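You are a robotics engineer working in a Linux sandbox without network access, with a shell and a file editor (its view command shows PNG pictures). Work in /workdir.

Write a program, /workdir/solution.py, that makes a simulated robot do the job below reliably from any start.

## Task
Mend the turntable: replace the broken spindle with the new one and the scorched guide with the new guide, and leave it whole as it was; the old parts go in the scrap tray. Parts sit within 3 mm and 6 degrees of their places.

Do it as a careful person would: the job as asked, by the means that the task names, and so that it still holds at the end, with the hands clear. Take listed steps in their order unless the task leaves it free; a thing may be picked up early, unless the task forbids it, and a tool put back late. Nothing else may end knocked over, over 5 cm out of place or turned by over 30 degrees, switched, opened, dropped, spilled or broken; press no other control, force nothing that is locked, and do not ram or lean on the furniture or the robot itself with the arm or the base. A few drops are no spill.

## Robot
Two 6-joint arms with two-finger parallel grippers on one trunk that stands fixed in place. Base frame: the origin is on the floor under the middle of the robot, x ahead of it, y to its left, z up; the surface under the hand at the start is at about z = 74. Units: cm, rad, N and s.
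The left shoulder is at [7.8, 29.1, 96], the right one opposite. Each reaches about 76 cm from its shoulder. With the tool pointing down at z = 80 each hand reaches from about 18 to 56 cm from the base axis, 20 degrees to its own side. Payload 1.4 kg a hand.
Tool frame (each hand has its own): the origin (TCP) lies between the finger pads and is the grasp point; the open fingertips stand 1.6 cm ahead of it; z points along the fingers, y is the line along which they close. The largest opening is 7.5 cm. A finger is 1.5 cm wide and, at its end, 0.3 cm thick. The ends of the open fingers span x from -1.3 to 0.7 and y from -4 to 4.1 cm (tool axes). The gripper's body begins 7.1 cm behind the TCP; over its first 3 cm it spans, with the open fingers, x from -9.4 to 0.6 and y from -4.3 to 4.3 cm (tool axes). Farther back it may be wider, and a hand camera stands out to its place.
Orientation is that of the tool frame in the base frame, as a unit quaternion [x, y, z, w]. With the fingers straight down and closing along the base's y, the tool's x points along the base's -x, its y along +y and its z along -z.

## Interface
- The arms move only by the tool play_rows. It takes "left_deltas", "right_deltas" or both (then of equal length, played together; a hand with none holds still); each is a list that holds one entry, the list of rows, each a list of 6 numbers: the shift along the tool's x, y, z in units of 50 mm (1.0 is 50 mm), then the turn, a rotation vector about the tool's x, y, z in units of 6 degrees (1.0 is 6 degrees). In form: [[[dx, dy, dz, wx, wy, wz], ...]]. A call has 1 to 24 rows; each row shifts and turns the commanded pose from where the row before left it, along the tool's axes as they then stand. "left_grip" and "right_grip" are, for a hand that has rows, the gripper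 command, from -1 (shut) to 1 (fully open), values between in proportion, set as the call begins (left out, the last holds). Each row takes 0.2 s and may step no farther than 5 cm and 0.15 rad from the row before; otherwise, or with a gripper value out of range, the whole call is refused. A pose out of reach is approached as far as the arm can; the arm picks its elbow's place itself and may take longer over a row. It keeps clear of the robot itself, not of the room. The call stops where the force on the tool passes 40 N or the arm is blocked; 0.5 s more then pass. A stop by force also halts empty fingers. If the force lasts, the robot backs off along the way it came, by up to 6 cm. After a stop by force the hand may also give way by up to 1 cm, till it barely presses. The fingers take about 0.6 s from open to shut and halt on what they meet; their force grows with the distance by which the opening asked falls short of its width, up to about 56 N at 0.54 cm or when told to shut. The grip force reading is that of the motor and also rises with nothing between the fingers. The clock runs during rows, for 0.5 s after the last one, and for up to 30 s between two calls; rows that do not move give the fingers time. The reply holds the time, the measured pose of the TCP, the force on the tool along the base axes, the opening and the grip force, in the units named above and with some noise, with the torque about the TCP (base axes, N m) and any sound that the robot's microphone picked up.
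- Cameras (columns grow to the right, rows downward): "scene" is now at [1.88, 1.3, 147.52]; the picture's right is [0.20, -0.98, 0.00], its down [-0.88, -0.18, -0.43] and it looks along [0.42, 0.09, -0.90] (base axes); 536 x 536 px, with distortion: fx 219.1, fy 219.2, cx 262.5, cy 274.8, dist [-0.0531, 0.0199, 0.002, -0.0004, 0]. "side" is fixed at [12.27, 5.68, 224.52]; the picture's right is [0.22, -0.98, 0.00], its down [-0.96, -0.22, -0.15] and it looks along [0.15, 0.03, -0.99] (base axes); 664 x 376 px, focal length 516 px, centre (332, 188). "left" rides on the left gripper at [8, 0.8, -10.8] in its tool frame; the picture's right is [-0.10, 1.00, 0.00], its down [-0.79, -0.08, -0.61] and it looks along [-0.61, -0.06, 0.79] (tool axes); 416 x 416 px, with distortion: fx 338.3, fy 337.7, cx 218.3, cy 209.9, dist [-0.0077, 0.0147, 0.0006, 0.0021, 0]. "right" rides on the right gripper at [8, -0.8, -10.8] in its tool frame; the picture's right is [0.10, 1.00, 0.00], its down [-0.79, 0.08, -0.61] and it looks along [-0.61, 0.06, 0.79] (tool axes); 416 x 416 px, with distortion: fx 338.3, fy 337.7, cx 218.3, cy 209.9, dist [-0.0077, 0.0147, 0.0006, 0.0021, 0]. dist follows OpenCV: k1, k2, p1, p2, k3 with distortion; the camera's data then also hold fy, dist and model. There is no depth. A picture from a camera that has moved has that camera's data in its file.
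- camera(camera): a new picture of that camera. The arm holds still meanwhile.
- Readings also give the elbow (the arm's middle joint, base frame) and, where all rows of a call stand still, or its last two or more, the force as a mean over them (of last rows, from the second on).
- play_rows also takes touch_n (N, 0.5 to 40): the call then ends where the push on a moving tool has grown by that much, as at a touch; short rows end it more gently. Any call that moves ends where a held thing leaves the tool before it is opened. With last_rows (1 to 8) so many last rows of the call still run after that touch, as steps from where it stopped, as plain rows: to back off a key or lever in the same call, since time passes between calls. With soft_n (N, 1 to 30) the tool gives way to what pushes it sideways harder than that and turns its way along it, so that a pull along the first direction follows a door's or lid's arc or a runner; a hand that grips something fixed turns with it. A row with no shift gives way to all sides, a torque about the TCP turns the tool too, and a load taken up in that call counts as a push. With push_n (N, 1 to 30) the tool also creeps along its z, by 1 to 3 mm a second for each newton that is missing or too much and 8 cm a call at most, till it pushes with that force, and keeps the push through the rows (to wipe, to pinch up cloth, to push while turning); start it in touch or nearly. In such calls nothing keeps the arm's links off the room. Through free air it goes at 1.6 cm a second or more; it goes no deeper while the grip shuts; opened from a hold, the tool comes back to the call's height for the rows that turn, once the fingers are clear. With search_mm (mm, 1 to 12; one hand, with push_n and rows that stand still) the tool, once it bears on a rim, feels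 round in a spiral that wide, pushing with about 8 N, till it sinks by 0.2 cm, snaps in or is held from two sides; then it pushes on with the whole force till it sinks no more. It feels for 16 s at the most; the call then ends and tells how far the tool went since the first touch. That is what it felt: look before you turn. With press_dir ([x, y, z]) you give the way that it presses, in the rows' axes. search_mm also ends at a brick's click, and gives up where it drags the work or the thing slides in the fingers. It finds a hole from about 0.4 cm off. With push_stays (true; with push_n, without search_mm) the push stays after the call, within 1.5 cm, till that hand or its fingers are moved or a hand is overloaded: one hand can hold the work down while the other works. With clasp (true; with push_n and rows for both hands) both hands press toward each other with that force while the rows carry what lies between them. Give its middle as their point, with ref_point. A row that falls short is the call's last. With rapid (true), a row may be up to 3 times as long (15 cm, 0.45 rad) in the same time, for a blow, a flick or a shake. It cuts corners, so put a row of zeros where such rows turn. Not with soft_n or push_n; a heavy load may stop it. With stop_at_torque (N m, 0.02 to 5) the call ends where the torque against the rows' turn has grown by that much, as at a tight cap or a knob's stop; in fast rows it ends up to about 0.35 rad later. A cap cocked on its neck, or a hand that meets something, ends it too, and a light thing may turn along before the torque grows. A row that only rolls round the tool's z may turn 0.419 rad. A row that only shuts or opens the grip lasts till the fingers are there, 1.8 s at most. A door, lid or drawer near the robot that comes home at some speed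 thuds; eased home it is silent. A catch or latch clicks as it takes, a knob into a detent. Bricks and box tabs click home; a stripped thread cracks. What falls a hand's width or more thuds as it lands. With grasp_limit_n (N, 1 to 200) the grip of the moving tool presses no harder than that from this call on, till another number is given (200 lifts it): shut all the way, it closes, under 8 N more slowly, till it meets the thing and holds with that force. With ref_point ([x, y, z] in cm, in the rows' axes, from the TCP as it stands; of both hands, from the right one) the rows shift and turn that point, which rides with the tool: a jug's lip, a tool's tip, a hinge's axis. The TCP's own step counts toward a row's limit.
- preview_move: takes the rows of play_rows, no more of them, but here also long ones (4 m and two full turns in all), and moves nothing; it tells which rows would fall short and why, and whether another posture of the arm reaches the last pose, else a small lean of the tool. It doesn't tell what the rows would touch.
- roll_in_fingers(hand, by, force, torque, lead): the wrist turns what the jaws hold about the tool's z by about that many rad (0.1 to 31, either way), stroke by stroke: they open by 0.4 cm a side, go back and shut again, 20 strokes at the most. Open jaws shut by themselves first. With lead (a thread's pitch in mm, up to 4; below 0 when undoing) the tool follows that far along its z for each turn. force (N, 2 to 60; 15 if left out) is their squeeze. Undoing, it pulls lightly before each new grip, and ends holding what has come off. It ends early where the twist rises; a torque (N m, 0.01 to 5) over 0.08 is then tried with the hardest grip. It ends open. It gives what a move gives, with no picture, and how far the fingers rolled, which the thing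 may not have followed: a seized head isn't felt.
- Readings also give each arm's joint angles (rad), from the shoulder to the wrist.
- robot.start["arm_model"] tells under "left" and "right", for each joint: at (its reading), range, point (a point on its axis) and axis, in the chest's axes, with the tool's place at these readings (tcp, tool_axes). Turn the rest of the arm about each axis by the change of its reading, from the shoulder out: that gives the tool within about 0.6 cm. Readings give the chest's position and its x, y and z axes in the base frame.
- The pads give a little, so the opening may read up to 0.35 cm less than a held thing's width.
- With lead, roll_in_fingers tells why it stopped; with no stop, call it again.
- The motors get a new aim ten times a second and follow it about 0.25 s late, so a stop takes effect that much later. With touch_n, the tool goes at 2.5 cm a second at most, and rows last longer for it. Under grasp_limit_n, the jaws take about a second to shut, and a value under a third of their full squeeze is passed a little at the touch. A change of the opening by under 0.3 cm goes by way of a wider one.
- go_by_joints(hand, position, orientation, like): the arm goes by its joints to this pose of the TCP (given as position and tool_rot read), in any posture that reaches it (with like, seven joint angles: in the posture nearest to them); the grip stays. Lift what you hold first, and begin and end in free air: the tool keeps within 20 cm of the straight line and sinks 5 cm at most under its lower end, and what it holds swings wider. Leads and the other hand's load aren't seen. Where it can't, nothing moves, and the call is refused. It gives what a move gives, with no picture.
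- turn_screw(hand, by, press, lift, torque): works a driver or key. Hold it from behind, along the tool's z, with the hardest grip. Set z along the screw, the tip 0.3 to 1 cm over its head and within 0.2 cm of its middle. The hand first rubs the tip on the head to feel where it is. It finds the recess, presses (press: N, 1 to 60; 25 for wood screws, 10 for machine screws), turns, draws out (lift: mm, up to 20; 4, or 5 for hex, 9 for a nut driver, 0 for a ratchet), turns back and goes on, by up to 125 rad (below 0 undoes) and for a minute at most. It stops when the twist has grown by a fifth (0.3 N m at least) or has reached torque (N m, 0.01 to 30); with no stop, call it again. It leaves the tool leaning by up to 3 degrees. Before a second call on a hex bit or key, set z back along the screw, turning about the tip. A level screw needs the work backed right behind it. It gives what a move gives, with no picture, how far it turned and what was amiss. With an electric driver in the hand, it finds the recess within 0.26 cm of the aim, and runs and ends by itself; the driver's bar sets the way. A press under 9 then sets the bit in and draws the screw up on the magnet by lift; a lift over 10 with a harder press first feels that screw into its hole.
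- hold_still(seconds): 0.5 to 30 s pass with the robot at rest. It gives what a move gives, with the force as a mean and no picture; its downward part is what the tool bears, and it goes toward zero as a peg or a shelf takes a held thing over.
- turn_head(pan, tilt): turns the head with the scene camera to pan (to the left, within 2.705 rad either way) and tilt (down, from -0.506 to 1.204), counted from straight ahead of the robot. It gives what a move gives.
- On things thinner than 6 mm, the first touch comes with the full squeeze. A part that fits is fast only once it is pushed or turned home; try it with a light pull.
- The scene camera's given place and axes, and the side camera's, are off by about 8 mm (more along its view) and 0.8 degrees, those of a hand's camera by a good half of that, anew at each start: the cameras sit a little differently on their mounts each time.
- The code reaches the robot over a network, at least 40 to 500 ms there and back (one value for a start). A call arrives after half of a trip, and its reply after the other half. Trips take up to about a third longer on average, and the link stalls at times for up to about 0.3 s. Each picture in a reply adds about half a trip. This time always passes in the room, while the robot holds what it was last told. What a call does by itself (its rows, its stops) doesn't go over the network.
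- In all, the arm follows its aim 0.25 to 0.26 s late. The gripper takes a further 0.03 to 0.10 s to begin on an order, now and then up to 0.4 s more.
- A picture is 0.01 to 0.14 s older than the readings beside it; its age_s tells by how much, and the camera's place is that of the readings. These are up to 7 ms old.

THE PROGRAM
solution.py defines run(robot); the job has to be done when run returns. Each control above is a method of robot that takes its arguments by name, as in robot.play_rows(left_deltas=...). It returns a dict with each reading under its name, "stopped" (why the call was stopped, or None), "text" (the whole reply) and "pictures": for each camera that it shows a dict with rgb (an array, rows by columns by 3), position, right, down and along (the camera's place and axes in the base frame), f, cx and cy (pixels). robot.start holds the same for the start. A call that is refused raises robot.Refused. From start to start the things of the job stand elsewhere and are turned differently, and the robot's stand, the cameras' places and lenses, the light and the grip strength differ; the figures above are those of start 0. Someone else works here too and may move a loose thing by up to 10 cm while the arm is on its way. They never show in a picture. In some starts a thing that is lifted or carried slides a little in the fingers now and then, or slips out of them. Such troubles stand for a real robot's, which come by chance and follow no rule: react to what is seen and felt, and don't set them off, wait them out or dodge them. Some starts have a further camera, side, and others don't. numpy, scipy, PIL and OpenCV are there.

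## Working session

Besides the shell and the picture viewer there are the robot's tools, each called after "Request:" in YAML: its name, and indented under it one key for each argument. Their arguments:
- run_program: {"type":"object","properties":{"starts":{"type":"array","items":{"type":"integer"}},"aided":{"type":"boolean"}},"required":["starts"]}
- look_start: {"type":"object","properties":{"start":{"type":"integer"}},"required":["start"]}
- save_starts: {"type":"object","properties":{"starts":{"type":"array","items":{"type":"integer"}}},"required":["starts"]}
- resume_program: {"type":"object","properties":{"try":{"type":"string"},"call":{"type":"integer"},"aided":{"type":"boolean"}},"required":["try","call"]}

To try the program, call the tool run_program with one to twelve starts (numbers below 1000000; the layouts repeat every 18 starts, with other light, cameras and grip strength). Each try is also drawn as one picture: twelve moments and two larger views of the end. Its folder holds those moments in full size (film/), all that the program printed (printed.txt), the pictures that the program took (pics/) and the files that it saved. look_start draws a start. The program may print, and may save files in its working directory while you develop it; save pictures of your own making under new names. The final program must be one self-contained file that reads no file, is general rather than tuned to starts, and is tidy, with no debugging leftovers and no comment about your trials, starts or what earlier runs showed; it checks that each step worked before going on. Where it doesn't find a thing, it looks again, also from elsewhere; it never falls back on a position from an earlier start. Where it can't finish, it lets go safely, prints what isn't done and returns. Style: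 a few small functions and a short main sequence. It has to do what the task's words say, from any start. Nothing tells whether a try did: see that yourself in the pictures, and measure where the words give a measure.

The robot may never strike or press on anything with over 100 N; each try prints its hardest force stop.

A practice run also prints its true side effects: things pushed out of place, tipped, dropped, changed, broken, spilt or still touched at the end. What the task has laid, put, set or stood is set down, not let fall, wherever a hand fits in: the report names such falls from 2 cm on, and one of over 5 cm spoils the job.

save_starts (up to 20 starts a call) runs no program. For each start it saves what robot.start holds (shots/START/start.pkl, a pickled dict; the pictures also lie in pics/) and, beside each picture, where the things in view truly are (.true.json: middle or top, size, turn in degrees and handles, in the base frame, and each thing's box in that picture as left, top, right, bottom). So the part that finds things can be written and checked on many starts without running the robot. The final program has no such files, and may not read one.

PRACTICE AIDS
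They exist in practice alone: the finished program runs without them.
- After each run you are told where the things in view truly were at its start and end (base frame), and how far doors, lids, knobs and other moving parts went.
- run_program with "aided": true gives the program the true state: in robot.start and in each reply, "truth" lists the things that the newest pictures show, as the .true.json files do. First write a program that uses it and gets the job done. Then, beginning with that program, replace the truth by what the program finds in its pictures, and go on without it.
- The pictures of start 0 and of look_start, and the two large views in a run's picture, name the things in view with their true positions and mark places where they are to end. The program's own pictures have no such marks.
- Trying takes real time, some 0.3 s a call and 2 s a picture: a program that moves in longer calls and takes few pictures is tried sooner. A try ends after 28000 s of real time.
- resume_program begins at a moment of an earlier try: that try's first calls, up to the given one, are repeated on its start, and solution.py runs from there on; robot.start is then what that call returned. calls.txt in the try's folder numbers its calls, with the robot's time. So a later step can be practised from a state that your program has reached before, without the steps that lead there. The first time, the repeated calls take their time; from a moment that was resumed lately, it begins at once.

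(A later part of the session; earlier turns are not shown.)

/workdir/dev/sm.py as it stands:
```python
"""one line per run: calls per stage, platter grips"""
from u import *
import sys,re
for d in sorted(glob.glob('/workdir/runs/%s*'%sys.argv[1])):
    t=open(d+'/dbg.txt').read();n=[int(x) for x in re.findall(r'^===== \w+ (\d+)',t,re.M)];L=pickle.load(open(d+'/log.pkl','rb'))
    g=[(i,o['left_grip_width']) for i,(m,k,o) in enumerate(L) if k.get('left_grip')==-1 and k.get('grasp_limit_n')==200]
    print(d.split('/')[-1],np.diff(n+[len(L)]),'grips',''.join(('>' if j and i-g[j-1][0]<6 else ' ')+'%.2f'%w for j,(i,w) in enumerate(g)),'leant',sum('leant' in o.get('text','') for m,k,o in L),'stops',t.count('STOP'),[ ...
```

Request:
run_program:
  starts: [121,123,124,125,126,127,128,129,130,131,132,133]
  aided: true

```text
start 121: the program ran to its end; ended at 618 s after 292 calls; force stops 0; side effects: none; picture: runs/047_start121/film.png
truly, at the start (base frame, cm): new guide middle [42.5, 39.4, 74.7], turned -57.0 degrees; glass platter middle [43.0, 8.0, 81.1], turned -90.0 degrees; new spindle middle [26.0, -16.7, 75.4], turned 6.0 degrees; scrap top [49.5, -24.0, 74.4], turned -90.0 degrees; drilled block middle [31.5, -17.0, 74.8], turned -90.0 degrees; scrap tray middle [49.5, -24.0, 75.5], turned -90.0 degrees; third new guide wheel middle [34.5, 39.0, 74.7], turned to -0.0 degrees (shut 0.0, open 360.0); first new guide wheel middle [46.9, 32.8, 74.7], turned to 0.0 degrees (shut 0.0, open 360.0)
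truly, at the end (base frame, cm): new guide middle [43.0, 8.0, 79.2], turned -40.0 degrees; glass platter middle [42.9, 7.9, 81.1], turned -90.0 degrees; new spindle middle [43.0, 7.8, 79.0], turned -90.0 degrees; broken spindle middle [50.3, -24.0, 75.8], turned -89.0 degrees; scorched guide middle [50.0, -24.2, 75.1], turned -46.0 degrees; scrap top [49.5, -24.0, 74.4], turned -90.0 degrees; third scorched guide wheel middle [42.3, -26.2, 75.1], turned to 8.2 degrees (shut 0.0, open 360.0); drilled block middle [31.5, -17.0, 74.8], turned -90.0 degrees; scrap tray middle [49.5, -24.0, 75.5], turned -90.0 degrees; first scorched guide wheel middle [55.6, -30.0, 75.1], turned to 1.4 degrees (shut 0.0, open 360.0); second scorched guide wheel middle [52.2, -16.5, 75.1], turned to -14.2 degrees (shut 0.0, open 360.0)
truly, parts that move: third new guide wheel turns from 0 (shut) to 360 (open) degrees: -0 at the start, -0 to 2.4 on the way, 2.4 at the end; first new guide wheel turns from 0 (shut) to 360 (open) degrees: 0 at the start, -0.1 to 0.9 on the way, 0.9 at the end; second new guide wheel turns from 0 (shut) to 360 (open) degrees: -0 at the start, -2.1 to -0 on the way, -2.1 at the end; third scorched guide wheel turns from 0 (shut) to 360 (open) degrees: 6.7 at the start, 6.7 to 8.2 on the way, 8.2 at the end; first scorched guide wheel turns from 0 (shut) to 360 (open) degrees: 0.1 at the start, 0.1 to 2.8 on the way, 1.4 at the end; second scorched guide wheel turns from 0 (shut) to 360 (open) degrees: -7.9 at the start, -14.2 to -7.9 on the way, -14.2 at the end

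start 123: the program ran to its end; ended at 786 s after 415 calls; force stops 0; side effects: none; picture: runs/047_start123/film.png
truly, at the start (base frame, cm): new guide middle [50.5, 33.9, 74.7], turned -65.0 degrees; glass platter middle [48.0, 3.0, 81.1], turned -90.0 degrees; new spindle middle [36.1, -31.6, 75.4], turned 5.0 degrees; scrap top [54.5, -29.0, 74.4], turned -90.0 degrees; drilled block middle [36.5, -22.0, 74.8], turned -90.0 degrees; scrap tray middle [54.5, -29.0, 75.5], turned -90.0 degrees; third new guide wheel middle [42.6, 34.6, 74.7], turned to -0.0 degrees (shut 0.0, open 360.0)
truly, at the end (base frame, cm): new guide middle [47.8, 2.9, 79.2], turned -41.0 degrees; glass platter middle [47.8, 3.0, 81.1], turned -90.0 degrees; new spindle middle [48.0, 2.8, 79.1], turned -94.0 degrees; broken spindle middle [55.2, -29.0, 75.8], turned -90.0 degrees; scorched guide middle [55.0, -28.9, 75.1], turned -45.0 degrees; scrap top [54.5, -29.0, 74.4], turned -90.0 degrees; third scorched guide wheel middle [47.2, -31.0, 75.1], turned to -16.5 degrees (shut 0.0, open 360.0); drilled block middle [36.5, -22.0, 74.8], turned -90.0 degrees; scrap tray middle [54.5, -29.0, 75.5], turned -90.0 degrees; first scorched guide wheel middle [60.6, -34.6, 75.1], turned to -0.4 degrees (shut 0.0, open 360.0); second scorched guide wheel middle [57.0, -21.2, 75.1], turned to 51.2 degrees (shut 0.0, open 360.0)
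truly, parts that move: third new guide wheel turns from 0 (shut) to 360 (open) degrees: -0 at the start, -27.7 to 0.6 on the way, -27.7 at the end; first new guide wheel turns from 0 (shut) to 360 (open) degrees: -0 at the start, -0.7 to 7.7 on the way, 7.7 at the end; second new guide wheel turns from 0 (shut) to 360 (open) degrees: -0 at the start, -3.5 to 45.7 on the way, 45.7 at the end; third scorched guide wheel turns from 0 (shut) to 360 (open) degrees: -22.1 at the start, -24 to -16.4 on the way, -16.5 at the end; first scorched guide wheel turns from 0 (shut) to 360 (open) degrees: -1.8 at the start, -1.8 to 0.7 on the way, -0.4 at the end; second scorched guide wheel turns from 0 (shut) to 360 (open) degrees: 57.2 at the start, 51.2 to 61.2 on the way, 51.2 at the end
scorched guide: it is not between the fingers; trying again

start 124: the program ran to its end; ended at 646 s after 296 calls; force stops 0; side effects: none; picture: runs/047_start124/film.png
truly, at the start (base frame, cm): new guide middle [31.8, 44.0, 74.7], turned -79.0 degrees; glass platter middle [38.0, 13.0, 81.1], turned -90.0 degrees; new spindle middle [25.3, -18.6, 75.4], turned 167.0 degrees; scrap top [44.5, -19.0, 74.4], turned -90.0 degrees; drilled block middle [28.1, -14.9, 74.8], turned -100.0 degrees; first new guide wheel middle [33.3, 36.1, 74.7], turned to 0.0 degrees (shut 0.0, open 360.0); scrap tray middle [44.5, -19.0, 75.5], turned -90.0 degrees; leaflet middle [68.6, 10.3, 87.3], turned -93.0 degrees
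truly, at the end (base frame, cm): new guide middle [37.9, 13.0, 79.2], turned -40.0 degrees; glass platter middle [37.8, 13.0, 81.1], turned -91.0 degrees; new spindle middle [38.0, 12.8, 79.0], turned -90.0 degrees; broken spindle middle [45.1, -19.0, 75.8], turned -89.0 degrees; scorched guide middle [45.0, -18.9, 75.1], turned -45.0 degrees; scrap top [44.5, -19.0, 74.4], turned -90.0 degrees; third scorched guide wheel middle [37.3, -21.0, 75.1], turned to -5.4 degrees (shut 0.0, open 360.0); first scorched guide wheel middle [50.7, -24.6, 75.1], turned to -322.4 degrees (shut 0.0, open 360.0); scrap tray middle [44.5, -19.0, 75.5], turned -90.0 degrees; drilled block middle [28.1, -14.9, 74.8], turned -100.0 degrees; second scorched guide wheel middle [47.1, -11.2, 75.1], turned to -16.4 degrees (shut 0.0, open 360.0)
truly, parts that move: first new guide wheel turns from 0 (shut) to 360 (open) degrees: 0 at the start, 0 to 0.6 on the way, 0.6 at the end; third new guide wheel turns from 0 (shut) to 360 (open) degrees: -0 at the start, -1 to -0 on the way, -1 at the end; second new guide wheel turns from 0 (shut) to 360 (open) degrees: -0 at the start, -0 to 1 on the way, 0.7 at the end; third scorched guide wheel turns from 0 (shut) to 360 (open) degrees: -7.3 at the start, -7.3 to -3.5 on the way, -5.4 at the end; first scorched guide wheel turns from 0 (shut) to 360 (open) degrees: 6.7 at the start, -326.5 to 6.7 on the way, -322.4 at the end; second scorched guide wheel turns from 0 (shut) to 360 (open) degrees: 0.7 at the start, -16.4 to 0.7 on the way, -16.4 at the end

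start 125: the program ran to its end; ended at 525 s after 290 calls; force stops 0; side effects: none; picture: runs/047_start125/film.png
truly, at the start (base frame, cm): new guide middle [36.5, 46.1, 74.7], turned -64.0 degrees; glass platter middle [43.0, 13.0, 81.1], turned -90.0 degrees; new spindle middle [29.5, -10.4, 75.4], turned -122.0 degrees; scrap top [49.5, -19.0, 74.4], turned -90.0 degrees; drilled block middle [28.6, -14.9, 74.8], turned -85.0 degrees; first new guide wheel middle [39.9, 38.9, 74.7], turned to -0.0 degrees (shut 0.0, open 360.0); scrap tray middle [49.5, -19.0, 75.5], turned -90.0 degrees
truly, at the end (base frame, cm): new guide middle [43.0, 12.9, 79.2], turned -40.0 degrees; glass platter middle [43.1, 12.8, 81.1], turned -89.0 degrees; new spindle middle [43.0, 12.8, 79.0], turned -90.0 degrees; broken spindle middle [50.5, -18.9, 75.8], turned -89.0 degrees; scorched guide middle [50.2, -18.6, 75.1], turned -45.0 degrees; scrap top [49.5, -19.0, 74.4], turned -90.0 degrees; third scorched guide wheel middle [42.4, -20.7, 75.1], turned to 6.3 degrees (shut 0.0, open 360.0); drilled block middle [28.6, -14.9, 74.8], turned -85.0 degrees; scrap tray middle [49.5, -19.0, 75.5], turned -90.0 degrees; first scorched guide wheel middle [55.8, -24.3, 75.1], turned to 5.6 degrees (shut 0.0, open 360.0); second scorched guide wheel middle [52.2, -10.9, 75.1], turned to -1.6 degrees (shut 0.0, open 360.0)
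truly, parts that move: first new guide wheel turns from 0 (shut) to 360 (open) degrees: -0 at the start, -0.4 to 0.8 on the way, 0.8 at the end; third new guide wheel turns from 0 (shut) to 360 (open) degrees: -0 at the start, -0 to 0.7 on the way, 0.7 at the end; second new guide wheel turns from 0 (shut) to 360 (open) degrees: -0 at the start, -2.4 to -0 on the way, -1.3 at the end; third scorched guide wheel turns from 0 (shut) to 360 (open) degrees: 7.3 at the start, 6.3 to 7.3 on the way, 6.3 at the end; first scorched guide wheel turns from 0 (shut) to 360 (open) degrees: 0.3 at the start, 0.3 to 5.6 on the way, 5.6 at the end; second scorched guide wheel turns from 0 (shut) to 360 (open) degrees: -7 at the start, -7 to -1.6 on the way, -1.6 at the end

start 126: the program ran to its end; ended at 824 s after 363 calls; force stops 0; side effects: none; picture: runs/047_start126/film.png
truly, at the start (base frame, cm): new guide middle [32.1, 41.1, 74.7], turned -68.0 degrees; glass platter middle [38.0, 8.0, 81.1], turned -90.0 degrees; new spindle middle [25.0, -9.6, 75.4], turned 23.0 degrees; scrap top [44.5, -24.0, 74.4], turned -90.0 degrees; drilled block middle [26.5, -17.0, 74.8], turned -90.0 degrees; first new guide wheel middle [35.2, 33.7, 74.7], turned to 0.0 degrees (shut 0.0, open 360.0); scrap tray middle [44.5, -24.0, 75.5], turned -90.0 degrees
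truly, at the end (base frame, cm): new guide middle [38.1, 7.9, 79.2], turned -40.0 degrees; glass platter middle [48.4, 35.9, 75.2], turned -98.0 degrees; new spindle middle [38.0, 7.8, 79.0], turned -90.0 degrees; broken spindle middle [45.3, -24.7, 75.8], turned -93.0 degrees; scorched guide middle [45.0, -23.6, 75.1], turned -45.0 degrees; scrap top [44.5, -24.0, 74.4], turned -90.0 degrees; third new guide wheel middle [30.5, 5.2, 79.2], turned to -0.4 degrees (shut 0.0, open 360.0); second new guide wheel middle [39.4, 15.8, 79.2], turned to 0.6 degrees (shut 0.0, open 360.0); first new guide wheel middle [44.2, 2.8, 79.2], turned to 0.9 degrees (shut 0.0, open 360.0); drilled block middle [26.5, -17.0, 74.8], turned -90.0 degrees; second scorched guide wheel middle [47.0, -15.8, 75.1], turned to 77.2 degrees (shut 0.0, open 360.0); third scorched guide wheel middle [37.2, -25.6, 75.1], turned to 10.7 degrees (shut 0.0, open 360.0); scrap tray middle [44.5, -24.0, 75.5], turned -90.0 degrees; leaflet middle [70.8, 14.5, 87.3], turned -103.0 degrees
truly, parts that move: first new guide wheel turns from 0 (shut) to 360 (open) degrees: 0 at the start, -0.1 to 0.9 on the way, 0.9 at the end; third new guide wheel turns from 0 (shut) to 360 (open) degrees: -0 at the start, -0.4 to -0 on the way, -0.4 at the end; second new guide wheel turns from 0 (shut) to 360 (open) degrees: -0 at the start, -0 to 0.8 on the way, 0.6 at the end; third scorched guide wheel turns from 0 (shut) to 360 (open) degrees: 10.1 at the start, 10.1 to 12.9 on the way, 10.7 at the end; first scorched guide wheel turns from 0 (shut) to 360 (open) degrees: 0.1 at the start, 0.1 to 22.5 on the way, 22.5 at the end; second scorched guide wheel turns from 0 (shut) to 360 (open) degrees: -12.2 at the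 start, -12.2 to 78.9 on the way, 77.2 at the end
glass platter: its way is blocked; trying again
glass platter: it is not between the fingers; trying again
EXC GiveUp('no hand can take the glass platter')

start 127: the program ran to its end; ended at 1293 s after 567 calls; force stops 0; side effects: none; picture: runs/047_start127/film.png
truly, at the start (base frame, cm): new guide middle [35.4, 44.6, 74.7], turned -94.0 degrees; glass platter middle [38.0, 13.0, 81.1], turned -90.0 degrees; new spindle middle [25.9, -21.1, 75.4], turned -16.0 degrees; scrap top [44.5, -19.0, 74.4], turned -90.0 degrees; drilled block middle [26.5, -12.0, 74.8], turned -90.0 degrees; first new guide wheel middle [34.8, 36.7, 74.7], turned to -0.0 degrees (shut 0.0, open 360.0); scrap tray middle [44.5, -19.0, 75.5], turned -90.0 degrees
truly, at the end (base frame, cm): new guide middle [37.9, 13.0, 79.2], turned -40.0 degrees; glass platter middle [37.9, 13.0, 81.1], turned -90.0 degrees; new spindle middle [38.0, 12.8, 79.0], turned -90.0 degrees; broken spindle middle [44.8, -18.9, 75.8], turned -89.0 degrees; scorched guide middle [44.5, -18.9, 75.1], turned -45.0 degrees; scrap top [44.5, -19.0, 74.4], turned -90.0 degrees; third scorched guide wheel middle [36.8, -21.0, 75.1], turned to -9.9 degrees (shut 0.0, open 360.0); first scorched guide wheel middle [50.2, -24.6, 75.1], turned to -29.9 degrees (shut 0.0, open 360.0); scrap tray middle [44.5, -19.0, 75.5], turned -90.0 degrees; drilled block middle [26.5, -12.0, 74.8], turned -90.0 degrees; second scorched guide wheel middle [46.6, -11.2, 75.1], turned to -94.1 degrees (shut 0.0, open 360.0)
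truly, parts that move: first new guide wheel turns from 0 (shut) to 360 (open) degrees: -0 at the start, -5.6 to 96.3 on the way, 96.3 at the end; second new guide wheel turns from 0 (shut) to 360 (open) degrees: -0 at the start, -0 to 45.3 on the way, 44.4 at the end; third new guide wheel turns from 0 (shut) to 360 (open) degrees: -0 at the start, -41.6 to -0 on the way, -40 at the end; third scorched guide wheel turns from 0 (shut) to 360 (open) degrees: -10.3 at the start, -11.1 to -9.6 on the way, -9.9 at the end; second scorched guide wheel turns from 0 (shut) to 360 (open) degrees: -0.4 at the start, -94.1 to -0.4 on the way, -94.1 at the end; first scorched guide wheel turns from 0 (shut) to 360 (open) degrees: 1.8 at the start, -33.5 to 1.8 on the way, -29.9 at the end
glass platter: it sags in the fingers; trying again

start 128: the program ran to its end; ended at 612 s after 289 calls; force stops 0; side effects: none; picture: runs/047_start128/film.png
truly, at the start (base frame, cm): new guide middle [41.8, 36.5, 74.7], turned -67.0 degrees; glass platter middle [48.0, 3.0, 81.1], turned -90.0 degrees; new spindle middle [34.4, -19.7, 75.4], turned -156.0 degrees; scrap top [54.5, -29.0, 74.4], turned -90.0 degrees; drilled block middle [38.1, -22.5, 74.8], turned -89.0 degrees; first new guide wheel middle [44.9, 29.2, 74.7], turned to 0.0 degrees (shut 0.0, open 360.0); scrap tray middle [54.5, -29.0, 75.5], turned -90.0 degrees
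truly, at the end (base frame, cm): new guide middle [48.0, 3.0, 79.2], turned -40.0 degrees; glass platter middle [48.1, 2.9, 81.6], turned -133.0 degrees; new spindle middle [48.0, 2.8, 79.0], turned -90.0 degrees; broken spindle middle [55.4, -28.9, 75.8], turned -89.0 degrees; scorched guide middle [54.8, -28.8, 75.1], turned -45.0 degrees; scrap top [54.5, -29.0, 74.4], turned -90.0 degrees; third scorched guide wheel middle [47.1, -30.9, 75.1], turned to 13.3 degrees (shut 0.0, open 360.0); drilled block middle [38.1, -22.5, 74.8], turned -89.0 degrees; scrap tray middle [54.5, -29.0, 75.5], turned -90.0 degrees; first scorched guide wheel middle [60.5, -34.4, 75.1], turned to -6.8 degrees (shut 0.0, open 360.0); second scorched guide wheel middle [56.9, -21.1, 75.1], turned to -36.8 degrees (shut 0.0, open 360.0)
truly, parts that move: first new guide wheel turns from 0 (shut) to 360 (open) degrees: 0 at the start, -0.3 to 0.1 on the way, 0.1 at the end; third new guide wheel turns from 0 (shut) to 360 (open) degrees: -0 at the start, -0 to 0.1 on the way, 0.1 at the end; second new guide wheel turns from 0 (shut) to 360 (open) degrees: -0 at the start, -4.8 to -0 on the way, -3.8 at the end; third scorched guide wheel turns from 0 (shut) to 360 (open) degrees: 11.1 at the start, 11.1 to 13.3 on the way, 13.3 at the end; first scorched guide wheel turns from 0 (shut) to 360 (open) degrees: -4.9 at the start, -6.8 to -4.3 on the way, -6.8 at the end; second scorched guide wheel turns from 0 (shut) to 360 (open) degrees: -25.5 at the start, -36.8 to -25.5 on the way, -36.8 at the end

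start 129: the program ran to its end; ended at 600 s after 336 calls; force stops 0; side effects: none; picture: runs/047_start129/film.png
truly, at the start (base frame, cm): new guide middle [42.5, 36.9, 74.7], turned -68.0 degrees; glass platter middle [43.0, 3.0, 81.1], turned -90.0 degrees; new spindle middle [28.1, -14.2, 75.4], turned -11.0 degrees; scrap top [49.5, -29.0, 74.4], turned -90.0 degrees; drilled block middle [31.5, -22.0, 74.8], turned -90.0 degrees; first new guide wheel middle [45.5, 29.4, 74.7], turned to -0.0 degrees (shut 0.0, open 360.0); third new guide wheel middle [34.6, 38.0, 74.7], turned to -0.0 degrees (shut 0.0, open 360.0); scrap tray middle [49.5, -29.0, 75.5], turned -90.0 degrees
truly, at the end (base frame, cm): new guide middle [43.1, 3.1, 79.2], turned -39.0 degrees; glass platter middle [43.1, 3.1, 81.1], turned -89.0 degrees; new spindle middle [43.0, 2.8, 79.0], turned -90.0 degrees; broken spindle middle [50.3, -29.5, 75.8], turned -92.0 degrees; scorched guide middle [49.9, -28.7, 75.1], turned -45.0 degrees; scrap top [49.5, -29.0, 74.4], turned -90.0 degrees; third scorched guide wheel middle [42.2, -30.8, 75.1], turned to -10.8 degrees (shut 0.0, open 360.0); drilled block middle [31.5, -22.0, 74.8], turned -90.0 degrees; scrap tray middle [49.5, -29.0, 75.5], turned -90.0 degrees; first scorched guide wheel middle [55.6, -34.3, 75.1], turned to -3.0 degrees (shut 0.0, open 360.0); second scorched guide wheel middle [52.0, -20.9, 75.1], turned to -3.9 degrees (shut 0.0, open 360.0)
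truly, parts that move: first new guide wheel turns from 0 (shut) to 360 (open) degrees: -0 at the start, -0 to 2.5 on the way, 2.5 at the end; third new guide wheel turns from 0 (shut) to 360 (open) degrees: -0 at the start, -0 to 0.9 on the way, 0.9 at the end; second new guide wheel turns from 0 (shut) to 360 (open) degrees: -0 at the start, -0.3 to -0 on the way, -0.3 at the end; third scorched guide wheel turns from 0 (shut) to 360 (open) degrees: -8.9 at the start, -10.8 to -8.9 on the way, -10.8 at the end; first scorched guide wheel turns from 0 (shut) to 360 (open) degrees: -3.7 at the start, -3.7 to -3 on the way, -3 at the end; second scorched guide wheel turns from 0 (shut) to 360 (open) degrees: -3.4 at the start, -3.9 to -3.4 on the way, -3.9 at the end

start 130: the program ran to its end; ended at 801 s after 425 calls; force stops 0; side effects: none; picture: runs/047_start130/film.png
truly, at the start (base frame, cm): new guide middle [52.1, 22.5, 74.7], turned -71.0 degrees; glass platter middle [48.0, -7.0, 81.1], turned -90.0 degrees; new spindle middle [31.6, -26.2, 75.4], turned -121.0 degrees; scorched guide middle [48.0, -7.0, 79.2], turned -40.0 degrees; scrap top [54.5, -39.0, 74.4], turned -90.0 degrees; drilled block middle [36.5, -32.0, 74.8], turned -90.0 degrees; third new guide wheel middle [44.2, 24.1, 74.7], turned to -0.0 degrees (shut 0.0, open 360.0); scrap tray middle [54.5, -39.0, 75.5], turned -90.0 degrees; first new guide wheel middle [54.6, 14.9, 74.7], turned to -0.0 degrees (shut 0.0, open 360.0)
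truly, at the end (base frame, cm): new guide middle [48.1, -7.0, 79.2], turned -40.0 degrees; glass platter middle [47.8, -7.0, 81.1], turned -89.0 degrees; new spindle middle [48.0, -7.2, 79.0], turned -90.0 degrees; broken spindle middle [55.8, -38.8, 75.8], turned -91.0 degrees; scorched guide middle [55.0, -38.4, 75.1], turned -45.0 degrees; scrap top [54.5, -39.0, 74.4], turned -90.0 degrees; drilled block middle [36.5, -32.0, 74.8], turned -90.0 degrees; third scorched guide wheel middle [47.3, -40.5, 75.1], turned to 2.4 degrees (shut 0.0, open 360.0); scrap tray middle [54.5, -39.0, 75.5], turned -90.0 degrees; second scorched guide wheel middle [57.1, -30.7, 75.1], turned to 1.3 degrees (shut 0.0, open 360.0); first scorched guide wheel middle [60.7, -44.1, 75.1], turned to 0.5 degrees (shut 0.0, open 360.0)
truly, parts that move: third new guide wheel turns from 0 (shut) to 360 (open) degrees: -0 at the start, -21.3 to 0.5 on the way, -19.4 at the end; first new guide wheel turns from 0 (shut) to 360 (open) degrees: -0 at the start, -2.3 to 0.4 on the way, -2.3 at the end; second new guide wheel turns from 0 (shut) to 360 (open) degrees: -0 at the start, -7.8 to 25.6 on the way, 25.6 at the end; third scorched guide wheel turns from 0 (shut) to 360 (open) degrees: 5.1 at the start, 2.4 to 5.1 on the way, 2.4 at the end; second scorched guide wheel turns from 0 (shut) to 360 (open) degrees: 2.3 at the start, 1.3 to 2.3 on the way, 1.3 at the end; first scorched guide wheel turns from 0 (shut) to 360 (open) degrees: 0.5 at the start, 0.5 to 0.5 on the way, 0.5 at the end
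glass platter: it is not between the fingers; trying again

start 131: the program ran to its end; ended at 584 s after 296 calls; force stops 0; side effects: none; picture: runs/047_start131/film.png
truly, at the start (base frame, cm): new guide middle [36.1, 29.0, 74.7], turned -84.0 degrees; glass platter middle [33.0, -2.0, 81.1], turned -90.0 degrees; new spindle middle [21.3, -32.5, 75.4], turned 146.0 degrees; scrap top [39.5, -34.0, 74.4], turned -90.0 degrees; drilled block middle [21.5, -27.0, 74.8], turned -90.0 degrees; scrap tray middle [39.5, -34.0, 75.5], turned -90.0 degrees; first new guide wheel middle [36.9, 21.1, 74.7], turned to 0.0 degrees (shut 0.0, open 360.0); leaflet middle [66.4, 1.4, 87.3], turned -84.0 degrees
truly, at the end (base frame, cm): new guide middle [32.9, -1.9, 79.2], turned -40.0 degrees; glass platter middle [32.8, -1.9, 81.1], turned -89.0 degrees; new spindle middle [33.0, -2.2, 79.0], turned -87.0 degrees; broken spindle middle [40.3, -34.2, 75.8], turned -92.0 degrees; scorched guide middle [40.0, -33.9, 75.1], turned -46.0 degrees; scrap top [39.5, -34.0, 74.4], turned -90.0 degrees; third scorched guide wheel middle [32.3, -35.8, 75.1], turned to -5.2 degrees (shut 0.0, open 360.0); scrap tray middle [39.5, -34.0, 75.5], turned -90.0 degrees; first scorched guide wheel middle [45.6, -39.7, 75.1], turned to 10.8 degrees (shut 0.0, open 360.0); drilled block middle [21.5, -27.0, 74.8], turned -90.0 degrees; second scorched guide wheel middle [42.3, -26.2, 75.1], turned to 10.0 degrees (shut 0.0, open 360.0)
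truly, parts that move: first new guide wheel turns from 0 (shut) to 360 (open) degrees: 0 at the start, 0 to 0.2 on the way, 0.2 at the end; third new guide wheel turns from 0 (shut) to 360 (open) degrees: -0 at the start, -0 to 3.7 on the way, 3.7 at the end; second new guide wheel turns from 0 (shut) to 360 (open) degrees: -0 at the start, -1.5 to -0 on the way, -1.2 at the end; third scorched guide wheel turns from 0 (shut) to 360 (open) degrees: -5.6 at the start, -5.6 to -5.2 on the way, -5.2 at the end; second scorched guide wheel turns from 0 (shut) to 360 (open) degrees: -1.1 at the start, -3.5 to 10 on the way, 10 at the end; first scorched guide wheel turns from 0 (shut) to 360 (open) degrees: 3.7 at the start, 3.7 to 10.8 on the way, 10.8 at the end

start 132: the program ran to its end; ended at 548 s after 288 calls; force stops 0; side effects: none; picture: runs/047_start132/film.png
truly, at the start (base frame, cm): new guide middle [44.3, 31.7, 74.7], turned -80.0 degrees; glass platter middle [43.0, -2.0, 81.1], turned -90.0 degrees; new spindle middle [24.8, -23.4, 75.4], turned 97.0 degrees; scorched guide middle [43.0, -2.0, 79.2], turned -40.0 degrees; scrap top [49.5, -34.0, 74.4], turned -90.0 degrees; drilled block middle [31.5, -27.0, 74.8], turned -90.0 degrees; first new guide wheel middle [45.7, 23.8, 74.7], turned to 0.0 degrees (shut 0.0, open 360.0); third new guide wheel middle [36.7, 34.4, 74.7], turned to -0.0 degrees (shut 0.0, open 360.0); scrap tray middle [49.5, -34.0, 75.5], turned -90.0 degrees; second new guide wheel middle [50.4, 36.9, 74.7], turned to -0.0 degrees (shut 0.0, open 360.0)
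truly, at the end (base frame, cm): new guide middle [43.0, -1.9, 79.2], turned -40.0 degrees; glass platter middle [43.0, -1.9, 81.1], turned -89.0 degrees; new spindle middle [43.0, -2.2, 79.0], turned -91.0 degrees; broken spindle middle [50.2, -34.4, 75.8], turned -92.0 degrees; scorched guide middle [50.1, -33.8, 75.1], turned -45.0 degrees; scrap top [49.5, -34.0, 74.4], turned -90.0 degrees; third scorched guide wheel middle [42.4, -35.9, 75.1], turned to 0.1 degrees (shut 0.0, open 360.0); drilled block middle [31.5, -27.0, 74.8], turned -90.0 degrees; scrap tray middle [49.5, -34.0, 75.5], turned -90.0 degrees; first scorched guide wheel middle [55.8, -39.4, 75.1], turned to 1.1 degrees (shut 0.0, open 360.0); second scorched guide wheel middle [52.2, -26.0, 75.1], turned to -8.2 degrees (shut 0.0, open 360.0)
truly, parts that move: first new guide wheel turns from 0 (shut) to 360 (open) degrees: 0 at the start, -1.5 to 0 on the way, -1.3 at the end; third new guide wheel turns from 0 (shut) to 360 (open) degrees: -0 at the start, -1.3 to -0 on the way, -1.3 at the end; second new guide wheel turns from 0 (shut) to 360 (open) degrees: -0 at the start, -0 to 0.6 on the way, 0.6 at the end; third scorched guide wheel turns from 0 (shut) to 360 (open) degrees: 1.4 at the start, 0.1 to 1.4 on the way, 0.1 at the end; first scorched guide wheel turns from 0 (shut) to 360 (open) degrees: 1.1 at the start, 1.1 to 1.1 on the way, 1.1 at the end; second scorched guide wheel turns from 0 (shut) to 360 (open) degrees: -9.1 at the start, -9.1 to -7.5 on the way, -8.2 at the end

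start 133: the program ran to its end; ended at 596 s after 327 calls; force stops 0; side effects: none; picture: runs/047_start133/film.png
truly, at the start (base frame, cm): new guide middle [43.3, 41.2, 74.7], turned -71.0 degrees; glass platter middle [43.0, 13.0, 81.1], turned -90.0 degrees; new spindle middle [33.7, -23.4, 75.4], turned 0.0 degrees; scorched guide middle [43.0, 13.0, 79.2], turned -40.0 degrees; scrap top [49.5, -19.0, 74.4], turned -90.0 degrees; drilled block middle [31.5, -12.0, 74.8], turned -90.0 degrees; first new guide wheel middle [45.9, 33.7, 74.7], turned to -0.0 degrees (shut 0.0, open 360.0); scrap tray middle [49.5, -19.0, 75.5], turned -90.0 degrees
truly, at the end (base frame, cm): new guide middle [42.9, 13.0, 79.2], turned -40.0 degrees; glass platter middle [42.9, 13.1, 81.1], turned -89.0 degrees; new spindle middle [43.0, 12.8, 79.0], turned -90.0 degrees; broken spindle middle [50.4, -19.0, 75.8], turned -89.0 degrees; scorched guide middle [49.9, -19.0, 75.1], turned -45.0 degrees; scrap top [49.5, -19.0, 74.4], turned -90.0 degrees; third scorched guide wheel middle [42.2, -21.1, 75.1], turned to -5.8 degrees (shut 0.0, open 360.0); first scorched guide wheel middle [55.6, -24.7, 75.1], turned to 9.1 degrees (shut 0.0, open 360.0); scrap tray middle [49.5, -19.0, 75.5], turned -90.0 degrees; drilled block middle [31.5, -12.0, 74.8], turned -90.0 degrees; second scorched guide wheel middle [52.0, -11.3, 75.1], turned to 1.3 degrees (shut 0.0, open 360.0)
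truly, parts that move: first new guide wheel turns from 0 (shut) to 360 (open) degrees: -0 at the start, -1.1 to -0 on the way, -0.4 at the end; third new guide wheel turns from 0 (shut) to 360 (open) degrees: -0 at the start, -0.4 to -0 on the way, -0.4 at the end; second new guide wheel turns from 0 (shut) to 360 (open) degrees: -0 at the start, -0.5 to -0 on the way, -0.5 at the end; third scorched guide wheel turns from 0 (shut) to 360 (open) degrees: -4.2 at the start, -6 to -4.2 on the way, -5.8 at the end; first scorched guide wheel turns from 0 (shut) to 360 (open) degrees: 6.9 at the start, 6.9 to 9.1 on the way, 9.1 at the end; second scorched guide wheel turns from 0 (shut) to 360 (open) degrees: -0.6 at the start, -0.6 to 2.1 on the way, 1.3 at the end
new spindle: it has been moved; trying again
glass platter: it is not between the fingers; trying again
```

```bash
cd /workdir/dev && python sm.py 047 | cut -c1-260; grep -n "=====" ../runs/047_start128/dbg.txt; awk '/===== put_platter_back/,0' ../runs/047_start128/dbg.txt | cut -c1-190 | head -90
```

```text
047_start121 [41 29  3 71 83 53 11  2] grips  0.49 0.55 leant 0 stops 0 ['pop', 'snap']
047_start123 [ 40  45   3  68  99 148  11   2] grips  0.42>0.42>0.78>0.41 0.52 0.45>0.42>0.42>0.41>0.41 0.55 leant 0 stops 1 ['pop', 'snap']
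047_start124 [43 30  3 77 79 52 11  2] grips  0.74>0.66 0.55 leant 0 stops 0 ['pop', 'snap']
047_start125 [40 28  4 83 80 43 11  2] grips  0.50 0.50 leant 0 stops 0 ['pop', 'snap']
047_start126 [45 86  3 81 73 76] grips  0.43>0.87>0.47 0.40>0.53 0.43>0.87>0.78>0.50 leant 0 stops 1 ['pop', 'snap']
047_start127 [ 42  29   3  80  77 324  11   2] grips  0.49 0.47 0.55 0.41>0.49 0.47 0.46>0.41>0.43>0.40>0.40 0.53 leant 0 stops 0 ['pop', 'snap']
047_start128 [40 36  3 77 77 44 11  2] grips  1.22>0.40 0.55 leant 0 stops 0 ['pop', 'snap']
047_start129 [39 40  3 75 82 85 11  2] grips  0.44>0.84>0.42 0.55 0.48 leant 0 stops 0 ['pop', 'snap']
047_start130 [ 39  34   3  70  83 184  11   2] grips  0.92>0.43 0.50 0.41>0.43>0.42>0.41>0.42 0.42>0.45>0.56 0.53 leant 0 stops 1 ['pop', 'snap']
047_start131 [50 30  3 73 76 52 11  2] grips  0.47 0.50 leant 0 stops 0 ['pop', 'snap']
047_start132 [40 28  3 80 79 46 11  2] grips  0.50 0.50 leant 0 stops 0 ['pop', 'snap']
047_start133 [40 29  3 89 82 72 11  2] grips  0.53 0.46>0.55 0.40>0.57 leant 0 stops 1 ['pop', 'snap']
1:===== survey 0
26:===== set_platter_aside 40
50:===== find_old_guide 76
54:===== replace_spindle 79
115:===== replace_guide 156
178:===== put_platter_back 233
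223:===== check_scrap 277
232:===== clear_hands 288
===== put_platter_back 233
#235 t496 r to [ 32. -42.  97.] err [ 0.07 -0.01  0.11] [-0.2  0.   0.7] trim 4 Fz -0.4 w 1.89   
#236 t499 l to [36.9 53.3 95.3] err [ 0.03  0.1  -0.06] [ 0.4 -0.3 -0.2] trim 9 Fz -0.7 w 1.89   
   pic 238 l glass platter NO 0.01/1 chi 0 [43.23 59.25 76.25] yaw 11.1 tilt 0.1  TRUE [49.2, 59.9, 75.2] -80.0 0
   pic 238 l glass platter OK 0.96/99 chi 0 [49.59 60.04 76.28] yaw 10.1 tilt 0.9  TRUE [49.2, 59.9, 75.2] -80.0 0
#239 t507 r to [ 36.5  -3.8 101. ] err [-0.49  0.31  0.02] [0.4 0.2 0.1] trim 6 Fz 0.2 w 1.89   
   pic 241 r base OK* 0.98/123 chi 0 [48.34  3.09 79.  ] yaw -0.1 tilt 0.1  
   pic 241 r new spindle OK 0.76/87 chi 0 [48.36  3.11 80.62] yaw -90.3 tilt 1.0 rel [0.01 0.03 1.62] TRUE [48.0, 2.8, 79.0] -90.0 0
#243 t513 l to [36.  64.4 80.1] err [-0.1   0.13 -0.29] [-0.2  0.1  0. ] trim 7 Fz -0.7 w 2.38   
#244 t516 l to [37.4 64.4 77.8] err [-0.07  0.23 -0.04] [ 0.  -0.   0.3] trim 6 Fz 0.7 w 2.38   
#245 t518 l to [37.4 64.4 77.8] err [-0.09  0.02 -0.16] [-0.2  0.1  0.2] trim 5 Fz 0.3 w 2.38   
#246 t520 l to [38.3 64.4 76.3] err [0.02 0.16 0.05] [ 0.1 -0.1  0.3] trim 6 Fz 0.5 w 2.38   
#248 t526 l to [38.3 64.4 78.8] err [ 0.13 -0.29  0.1 ] [-0.9 -0.3 -0.2] trim 5 Fz -5.7 w 0.53   
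#249 t528 l to [38.3 64.4 80.5] err [-0.06 -0.1  -0.18] [-0.5  0.2 -0.1] trim 6 Fz -5.5 w 0.53   
#251 t540 l to [46.1 15.  86.3] err [-0.32  0.16  0.11] [0.1 0.4 0.3] trim 5 Fz -6.0 w 0.53   
   pic 253 r new spindle NO 0.25/29 chi 4 [48.36  3.11 80.62] yaw -90.3 tilt 1.0 rel [0.01 0.03 1.62] TRUE [48.0, 2.8, 79.0] -90.0 0
   pic 253 r glass platter OK 1.00/61 chi 8 [49.28  3.44 86.71] yaw 2.8 tilt 0.8 rel [0.97 0.36 7.71] TRUE [49.0, 3.2, 85.4] -130.0 1
#254 t546 l to [45.8 14.9 82.8] err [0.25 0.05 0.18] [-0.5 -0.3  0.2] trim 7 Fz -5.9 w 0.53   
#255 t548 l to [45.7 14.9 82.7] err [-0.11  0.12 -0.04] [0.  0.1 0.1] trim 7 Fz -5.6 w 0.53   
#256 t550 l to [45.7 14.9 82.7] err [-0.07  0.03  0.02] [0. 0. 0.] trim 7 Fz -6.6 w 0.53   
#257 t551 l to [45.7 14.9 82.7] err [-0.07  0.03  0.02] [0. 0. 0.] trim 8 Fz -4.8 w 0.53   
#258 t553 l to [45.7 14.9 82.7] err [-0.04  0.03  0.04] [-0. -0.  0.] trim 8 Fz -5.7 w 0.53   
   pic 260 r new spindle OK 0.67/77 chi 3 [48.34  3.13 80.61] yaw -90.2 tilt 1.0 rel [0.02 0.04 1.61] TRUE [48.0, 2.8, 79.0] -90.0 0
   pic 260 r glass platter OK 1.00/86 chi 1 [48.54  3.   83.19] yaw -0.2 tilt 1.4 rel [ 0.22 -0.09  4.19] TRUE [48.3, 2.9, 82.0] -133.0 2
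   pic 262 r new spindle OK 0.71/82 chi 2 [48.34  3.13 80.6 ] yaw -90.2 tilt 1.0 rel [0.02 0.05 1.6 ] TRUE [48.0, 2.8, 79.0] -90.0 0
   pic 262 r glass platter OK 1.00/84 chi 1 [48.55  2.97 83.21] yaw -0.3 tilt 1.5 rel [ 0.23 -0.11  4.21] TRUE [48.3, 2.9, 82.0] -133.0 2
#263 t559 l to [45.7 14.9 83. ] err [ 0.17  0.05 -0.01] [ 0.2 -0.2  0. ] trim 7 Fz -6.2 w 0.53   
#264 t561 l to [45.7 14.9 83. ] err [0.08 0.07 0.06] [-0.  -0.1  0.1] trim 7 Fz -6.2 w 0.53   
#265 t563 l to [45.7 14.9 83. ] err [-0.02 -0.    0.01] [ 0.  0. -0.] trim 7 Fz -5.5 w 0.53   
#266 t566 l to [45.4 15.  82. ] err [ 0.16 -0.16  0.25] [-0.5 -0.4 -0.2] trim 7 Fz -0.7 w 0.49 1.0  
#267 t568 l to [45.5 14.8 82.3] err [-0.04  0.02  0.05] [ 0.   0.  -0.1] trim 6 Fz 0.3 w 0.48 0  
#269 t574 l to [44.6 16.3 88.3] err [-0.12 -0.09 -0.06] [-0.   0.  -0.3] trim 6 Fz 0.6 w 2.38   
#270 t578 l to [32. 42. 97.] err [0.01 0.14 0.07] [-0.1  0.1  0. ] trim 4 Fz -0.9 w 2.38   
   pic 272 r new spindle OK 0.77/88 chi 1 [48.34  3.14 80.59] yaw -90.2 tilt 1.0 rel [0.03 0.05 1.59] TRUE [48.0, 2.8, 79.0] -90.0 0
   pic 272 r glass platter OK 1.00/86 chi 0 [48.34  2.95 82.78] yaw -0.6 tilt 0.7 rel [ 0.04 -0.13  3.78] TRUE [48.1, 2.9, 81.6] -133.0 0
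   pic 274 r new spindle OK 0.79/91 chi 0 [48.34  3.14 80.59] yaw -90.1 tilt 1.0 rel [0.03 0.05 1.58] TRUE [48.0, 2.8, 79.0] -90.0 0
   sight 274 new spindle 0.79/92 [0.2 0.2 1.3] yaw -89.4 tilt 1.0
   sight 274 glass platter 1.00/86 [ 0.03 -0.16  3.81] yaw -0.6 tilt 0.8
   sight 274 new guide 0.75/112 [0.02 0.07 0.55] yaw 80.1 tilt 0.8
#275 t587 l to [ 38.8  14.  102.3] err [-0.1   0.05  0.08] [0.2 0.3 0.1] trim 1 Fz -1.1 w 2.38   
   pic 277 l new spindle OK 0.73/75 chi 0 [48.35  3.14 80.58] yaw -90.1 tilt 1.0 rel [0.03 0.06 1.58] TRUE [48.0, 2.8, 79.0] -90.0 0
   sight 277 new spindle 0.75/77 [ 0.24 -0.15  1.25] yaw -90.3 tilt 1.1
   sight 277 glass platter 1.00/82 [0.14 0.05 3.78] yaw -0.6 tilt 0.5
   sight 277 new guide 0.71/115 [0.15 0.13 0.26] yaw 80.8 tilt 0.8
>> MISFIT [0.19 0.12] [[48.1, 2.9, 81.6], [48.0, 3.0, 79.2]]
===== check_scrap 277
#278 t594 l to [32. 42. 97.] err [ 0.14  0.11 -0.13] [-0.1 -0.4 -0.7] trim 3 Fz -0.1 w 2.38   
#279 t598 r to [ 53.2 -27.9  86.5] err [ 0.17 -0.35 -0.27] [-0.2 -0.  -0.3] trim 8 Fz -0.9 w 1.89   
   pic 281 r broken spindle OK 0.62/43 chi 2 [ 55.66 -28.43  77.35] yaw -89.9 tilt 4.1  TRUE [55.4, -28.9, 75.8] -89.0 0
#282 t603 r to [ 46.5 -28.1  96.2] err [ 0.32 -0.45  0.34] [-0.1 -0.7 -0.5] trim 3 Fz -0.7 w 1.89   
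   pic 284 r scrap tray OK 0.90/75 chi 2 [ 55.21 -28.65  77.01] yaw -0.2 tilt 0.1  TRUE [54.5, -29.0, 75.5] -90.0 0
   pic 286 r scorched guide NO 0.15/24 chi 8 [ 55.31 -28.56  75.39] yaw 74.9 tilt 0.8  TRUE [54.8, -28.8, 75.1] -45.0 0
   pic 286 r scorched guide OK* 0.90/147 chi 3 [ 55.31 -28.52  75.41] yaw 75.0 tilt 0.8  TRUE [54.8, -28.8, 75.1] -45.0 0
   pic 288 r scrap tray OK 0.89/73 chi 0 [ 55.2  -28.68  77.01] yaw -0.2 tilt 0.1  TRUE [54.5, -29.0, 75.5] -90.0 0
===== clear_hands 288
#289 t612 r to [ 32. -42.  97.] err [-0.2   0.03  0.21] [ 0.1  0.5 -0.2] trim 4 Fz -1.1 w 1.89   
```

```bash
cd /workdir/dev && grep -n "glass platter" ../runs/047_start128/dbg.txt | cut -c1-190 | head -20
```

```text
29:   pic 44 r glass platter OK 0.95/57 chi 1 [48.59  3.08 82.31] yaw -0.6 tilt 0.3 rel [ 0.2  -0.08  3.31] TRUE [48.0, 3.0, 81.1] -90.0 0
49:   pic 76 l glass platter OK 0.99/81 chi 1 [43.11 59.42 76.22] yaw 10.1 tilt 0.1  TRUE [43.0, 58.9, 75.2] -78.0 0
143:   pic 194 l glass platter OK 0.93/77 chi 3 [43.15 59.33 76.22] yaw 12.1 tilt 0.1  TRUE [43.0, 58.9, 75.2] -78.0 0
181:   pic 238 l glass platter NO 0.01/1 chi 0 [43.23 59.25 76.25] yaw 11.1 tilt 0.1  TRUE [49.2, 59.9, 75.2] -80.0 0
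182:   pic 238 l glass platter OK 0.96/99 chi 0 [49.59 60.04 76.28] yaw 10.1 tilt 0.9  TRUE [49.2, 59.9, 75.2] -80.0 0
194:   pic 253 r glass platter OK 1.00/61 chi 8 [49.28  3.44 86.71] yaw 2.8 tilt 0.8 rel [0.97 0.36 7.71] TRUE [49.0, 3.2, 85.4] -130.0 1
201:   pic 260 r glass platter OK 1.00/86 chi 1 [48.54  3.   83.19] yaw -0.2 tilt 1.4 rel [ 0.22 -0.09  4.19] TRUE [48.3, 2.9, 82.0] -133.0 2
203:   pic 262 r glass platter OK 1.00/84 chi 1 [48.55  2.97 83.21] yaw -0.3 tilt 1.5 rel [ 0.23 -0.11  4.21] TRUE [48.3, 2.9, 82.0] -133.0 2
212:   pic 272 r glass platter OK 1.00/86 chi 0 [48.34  2.95 82.78] yaw -0.6 tilt 0.7 rel [ 0.04 -0.13  3.78] TRUE [48.1, 2.9, 81.6] -133.0 0
215:   sight 274 glass platter 1.00/86 [ 0.03 -0.16  3.81] yaw -0.6 tilt 0.8
220:   sight 277 glass platter 1.00/82 [0.14 0.05 3.78] yaw -0.6 tilt 0.5
```

```bash
cd /workdir/dev && cat rp.py ov.py u.py | head -80; python ov.py 047_start128 76,194,238 1.2 3
```

```text
from u import *
import os
os.chdir('/workdir/v');S=core();exec(open('/workdir/dev/rec.py').read(),S.__dict__);S.dprint=print
S.Arm.play=lambda *a,**k:True
class Stub:
    def __init__(s,L): s.L=L;s.start=L[0][2];s.log=L[:1]
    def camera(s,camera): return s.last
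    def snap(s): pass
def replay(run,cls=None):
    L=runlog(run);r=Stub(L);r.obs=L[0][2].get('obs');b=(cls or S.Finder)(r)
    def it():
        for i,(n,k,o) in enumerate(L):
            r.last=o;r.log=L[:i+1]
            if n=='play_rows':
                b.left.note(o);b.right.note(o)
            if n=='camera' and k['camera'] in ('left','right'):
                a=getattr(b,k['camera']);yield i,a,b.look(a)
    return b,it()
def at(run,i):
    """bench as it was at the last snapshot before picture i, and that picture"""
    import base64,zlib
    import gc;S.BENCH.clear();S.DBG["obs"].clear();gc.collect();L=runlog(run);r=Stub(L);b=S.Finder(r);sn=pickle.load(open(sorted(glob.glob(f'/workdir/runs/{run}*'))[0]+'/snaps.pkl','rb'));j=max(k for k in sn if k<i)
    S.SNAP=base64.b64encode(zlib.compress(sn[j]));S.restore(b)
    for n,k,o in L[j:i]:
        if n=='play_rows': b.left.note(o);b.right.note(o)
    r.last=L[i][2];r.log=L[:i+1];a=getattr(b,L[i][1]['camera']);return b,a,b.look(a)
def good(p,pose,shape,free,k=3,half=110):
    """crop with found (green) / missing (magenta) edge samples; pose in the camera frame"""
    E=shape(inv(pose)[:3,3]);px,nr=p.trace(pose,E);d,seen,found=S.match_edges(p,E,px,nr,2,free,.04);g=found&(abs(d)<1.2)
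    im=draw(p,[(pose,E.points[g],(0,200,0)),(pose,E.points[seen&~g],(255,0,255))],k);c=np.clip(px[seen].mean(0),half,416-half)
    return im[int((c[1]-half)*k):int((c[1]+half)*k),int((c[0]-half)*k):int((c[0]+half)*k)]
from u import *
import sys
S=core('abc');L=runlog(sys.argv[1]);P=[i for i,l in enumerate(L) if l[0]=='camera'];k=float(sys.argv[3]) if len(sys.argv)>3 else 1;ims=[]
for i in [min(P,key=lambda p:abs(p-int(x))) for x in sys.argv[2].split(',')]:
    p=S.Picture(list(L[i][2]['pictures'].values())[0]);O={o['name']:o for o in L[0][2]['obs'] if o['n']==i and o['name']!='fingers'};items=[]
    for o in O.values():
        if not len(o['pts']): continue
        free=np.unpackbits(o['free']).reshape(416,416).astype(np.float32);v=S.sample(free,p.pixels(S.apply(o['fit'],o['pts']))[None])[0]>.5
        items.append((o['fit'],o['pts'][v][::2],(0,200,0) if o['ok'] else (255,0,255)))
    im=draw(p,items,k)[:int(340*k)].copy();cv2.putText(im,str(i),(5,im.shape[0]-8),0,.7,(0,255,0),2);ims.append(im)
sheet(ims,int(sys.argv[4]) if len(sys.argv)>4 else 4,'a')
import numpy as np, cv2, json, pickle, glob, os
from scipy.spatial.transform import Rotation as Rot
np.set_printoptions(precision=3,suppress=True,linewidth=170)
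def load(s): return pickle.load(open(f'/workdir/shots/{s}/start.pkl','rb'))
def truth(s):
    seen={}
    for f in glob.glob(f'/workdir/shots/{s}/pics/*.true.json'):
        for t in json.load(open(f))['things']: seen[t['name']]=t
    return seen
def T(R,p):
    M=np.eye(4);M[:3,:3]=R;M[:3,3]=p;return M
def toolT(d,h): return T(Rot.from_quat(d[h+'_tool_rot']).as_matrix(),d[h+'_position'])
def camT(p):
    R=np.array([p['right'],p['down'],p['along']]).T
    return T(Rot.from_matrix(R).as_matrix(),p['position'])
def proj(p,X,C=None):
    C=camT(p) if C is None else C
    Y=(np.atleast_2d(X)-C[:3,3])@C[:3,:3]
    x,y=Y[:,0]/Y[:,2],Y[:,1]/Y[:,2]
    k1,k2,p1,p2,k3=p.get('dist',[0]*5)
    r=x*x+y*y;g=1+k1*r+k2*r*r+k3*r**3
    return np.c_[p['f']*(x*g+2*p1*x*y+p2*(r+2*x*x))+p['cx'],p.get('fy',p['f'])*(y*g+p1*(r+2*y*y)+2*p2*x*y)+p['cy']]
inv=np.linalg.inv
def sheet(ims,n,name,scale=1):
    ims=[cv2.resize(i,None,fx=scale,fy=scale,interpolation=cv2.INTER_CUBIC if scale>1 else cv2.INTER_AREA) if scale!=1 else i for i in ims]
    h=max(i.shape[0] for i in ims);w=max(i.shape[1] for i in ims)
    rows=(len(ims)+n-1)//n
    o=np.zeros((rows*h,n*w,3),np.uint8)
    for k,i in enumerate(ims): o[k//n*h:k//n*h+i.shape[0],k%n*w:k%n*w+i.shape[1]]=i
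    cv2.imwrite('/workdir/v/'+name+'.png',o)
def bgr(p): return np.ascontiguousarray(p['rgb'][:,:,::-1])
def runlog(run):
    d=sorted(glob.glob(f'/workdir/runs/{run}*'))[0]
    return pickle.load(open(d+'/log.pkl','rb'))
def pics(L): return [(c,p,o) for n,k,o in L if n=='camera' for c,p in o['pictures'].items()]
def ortho(p,c,z,half,res,C=None,img=None):
    n=int(2*half/res);g=(np.arange(n)-(n-1)/2)*res
    X=np.stack(np.broadcast_arrays(c[0]-g[:,None],c[1]-g[None,:],z),-1).reshape(-1,3)
```

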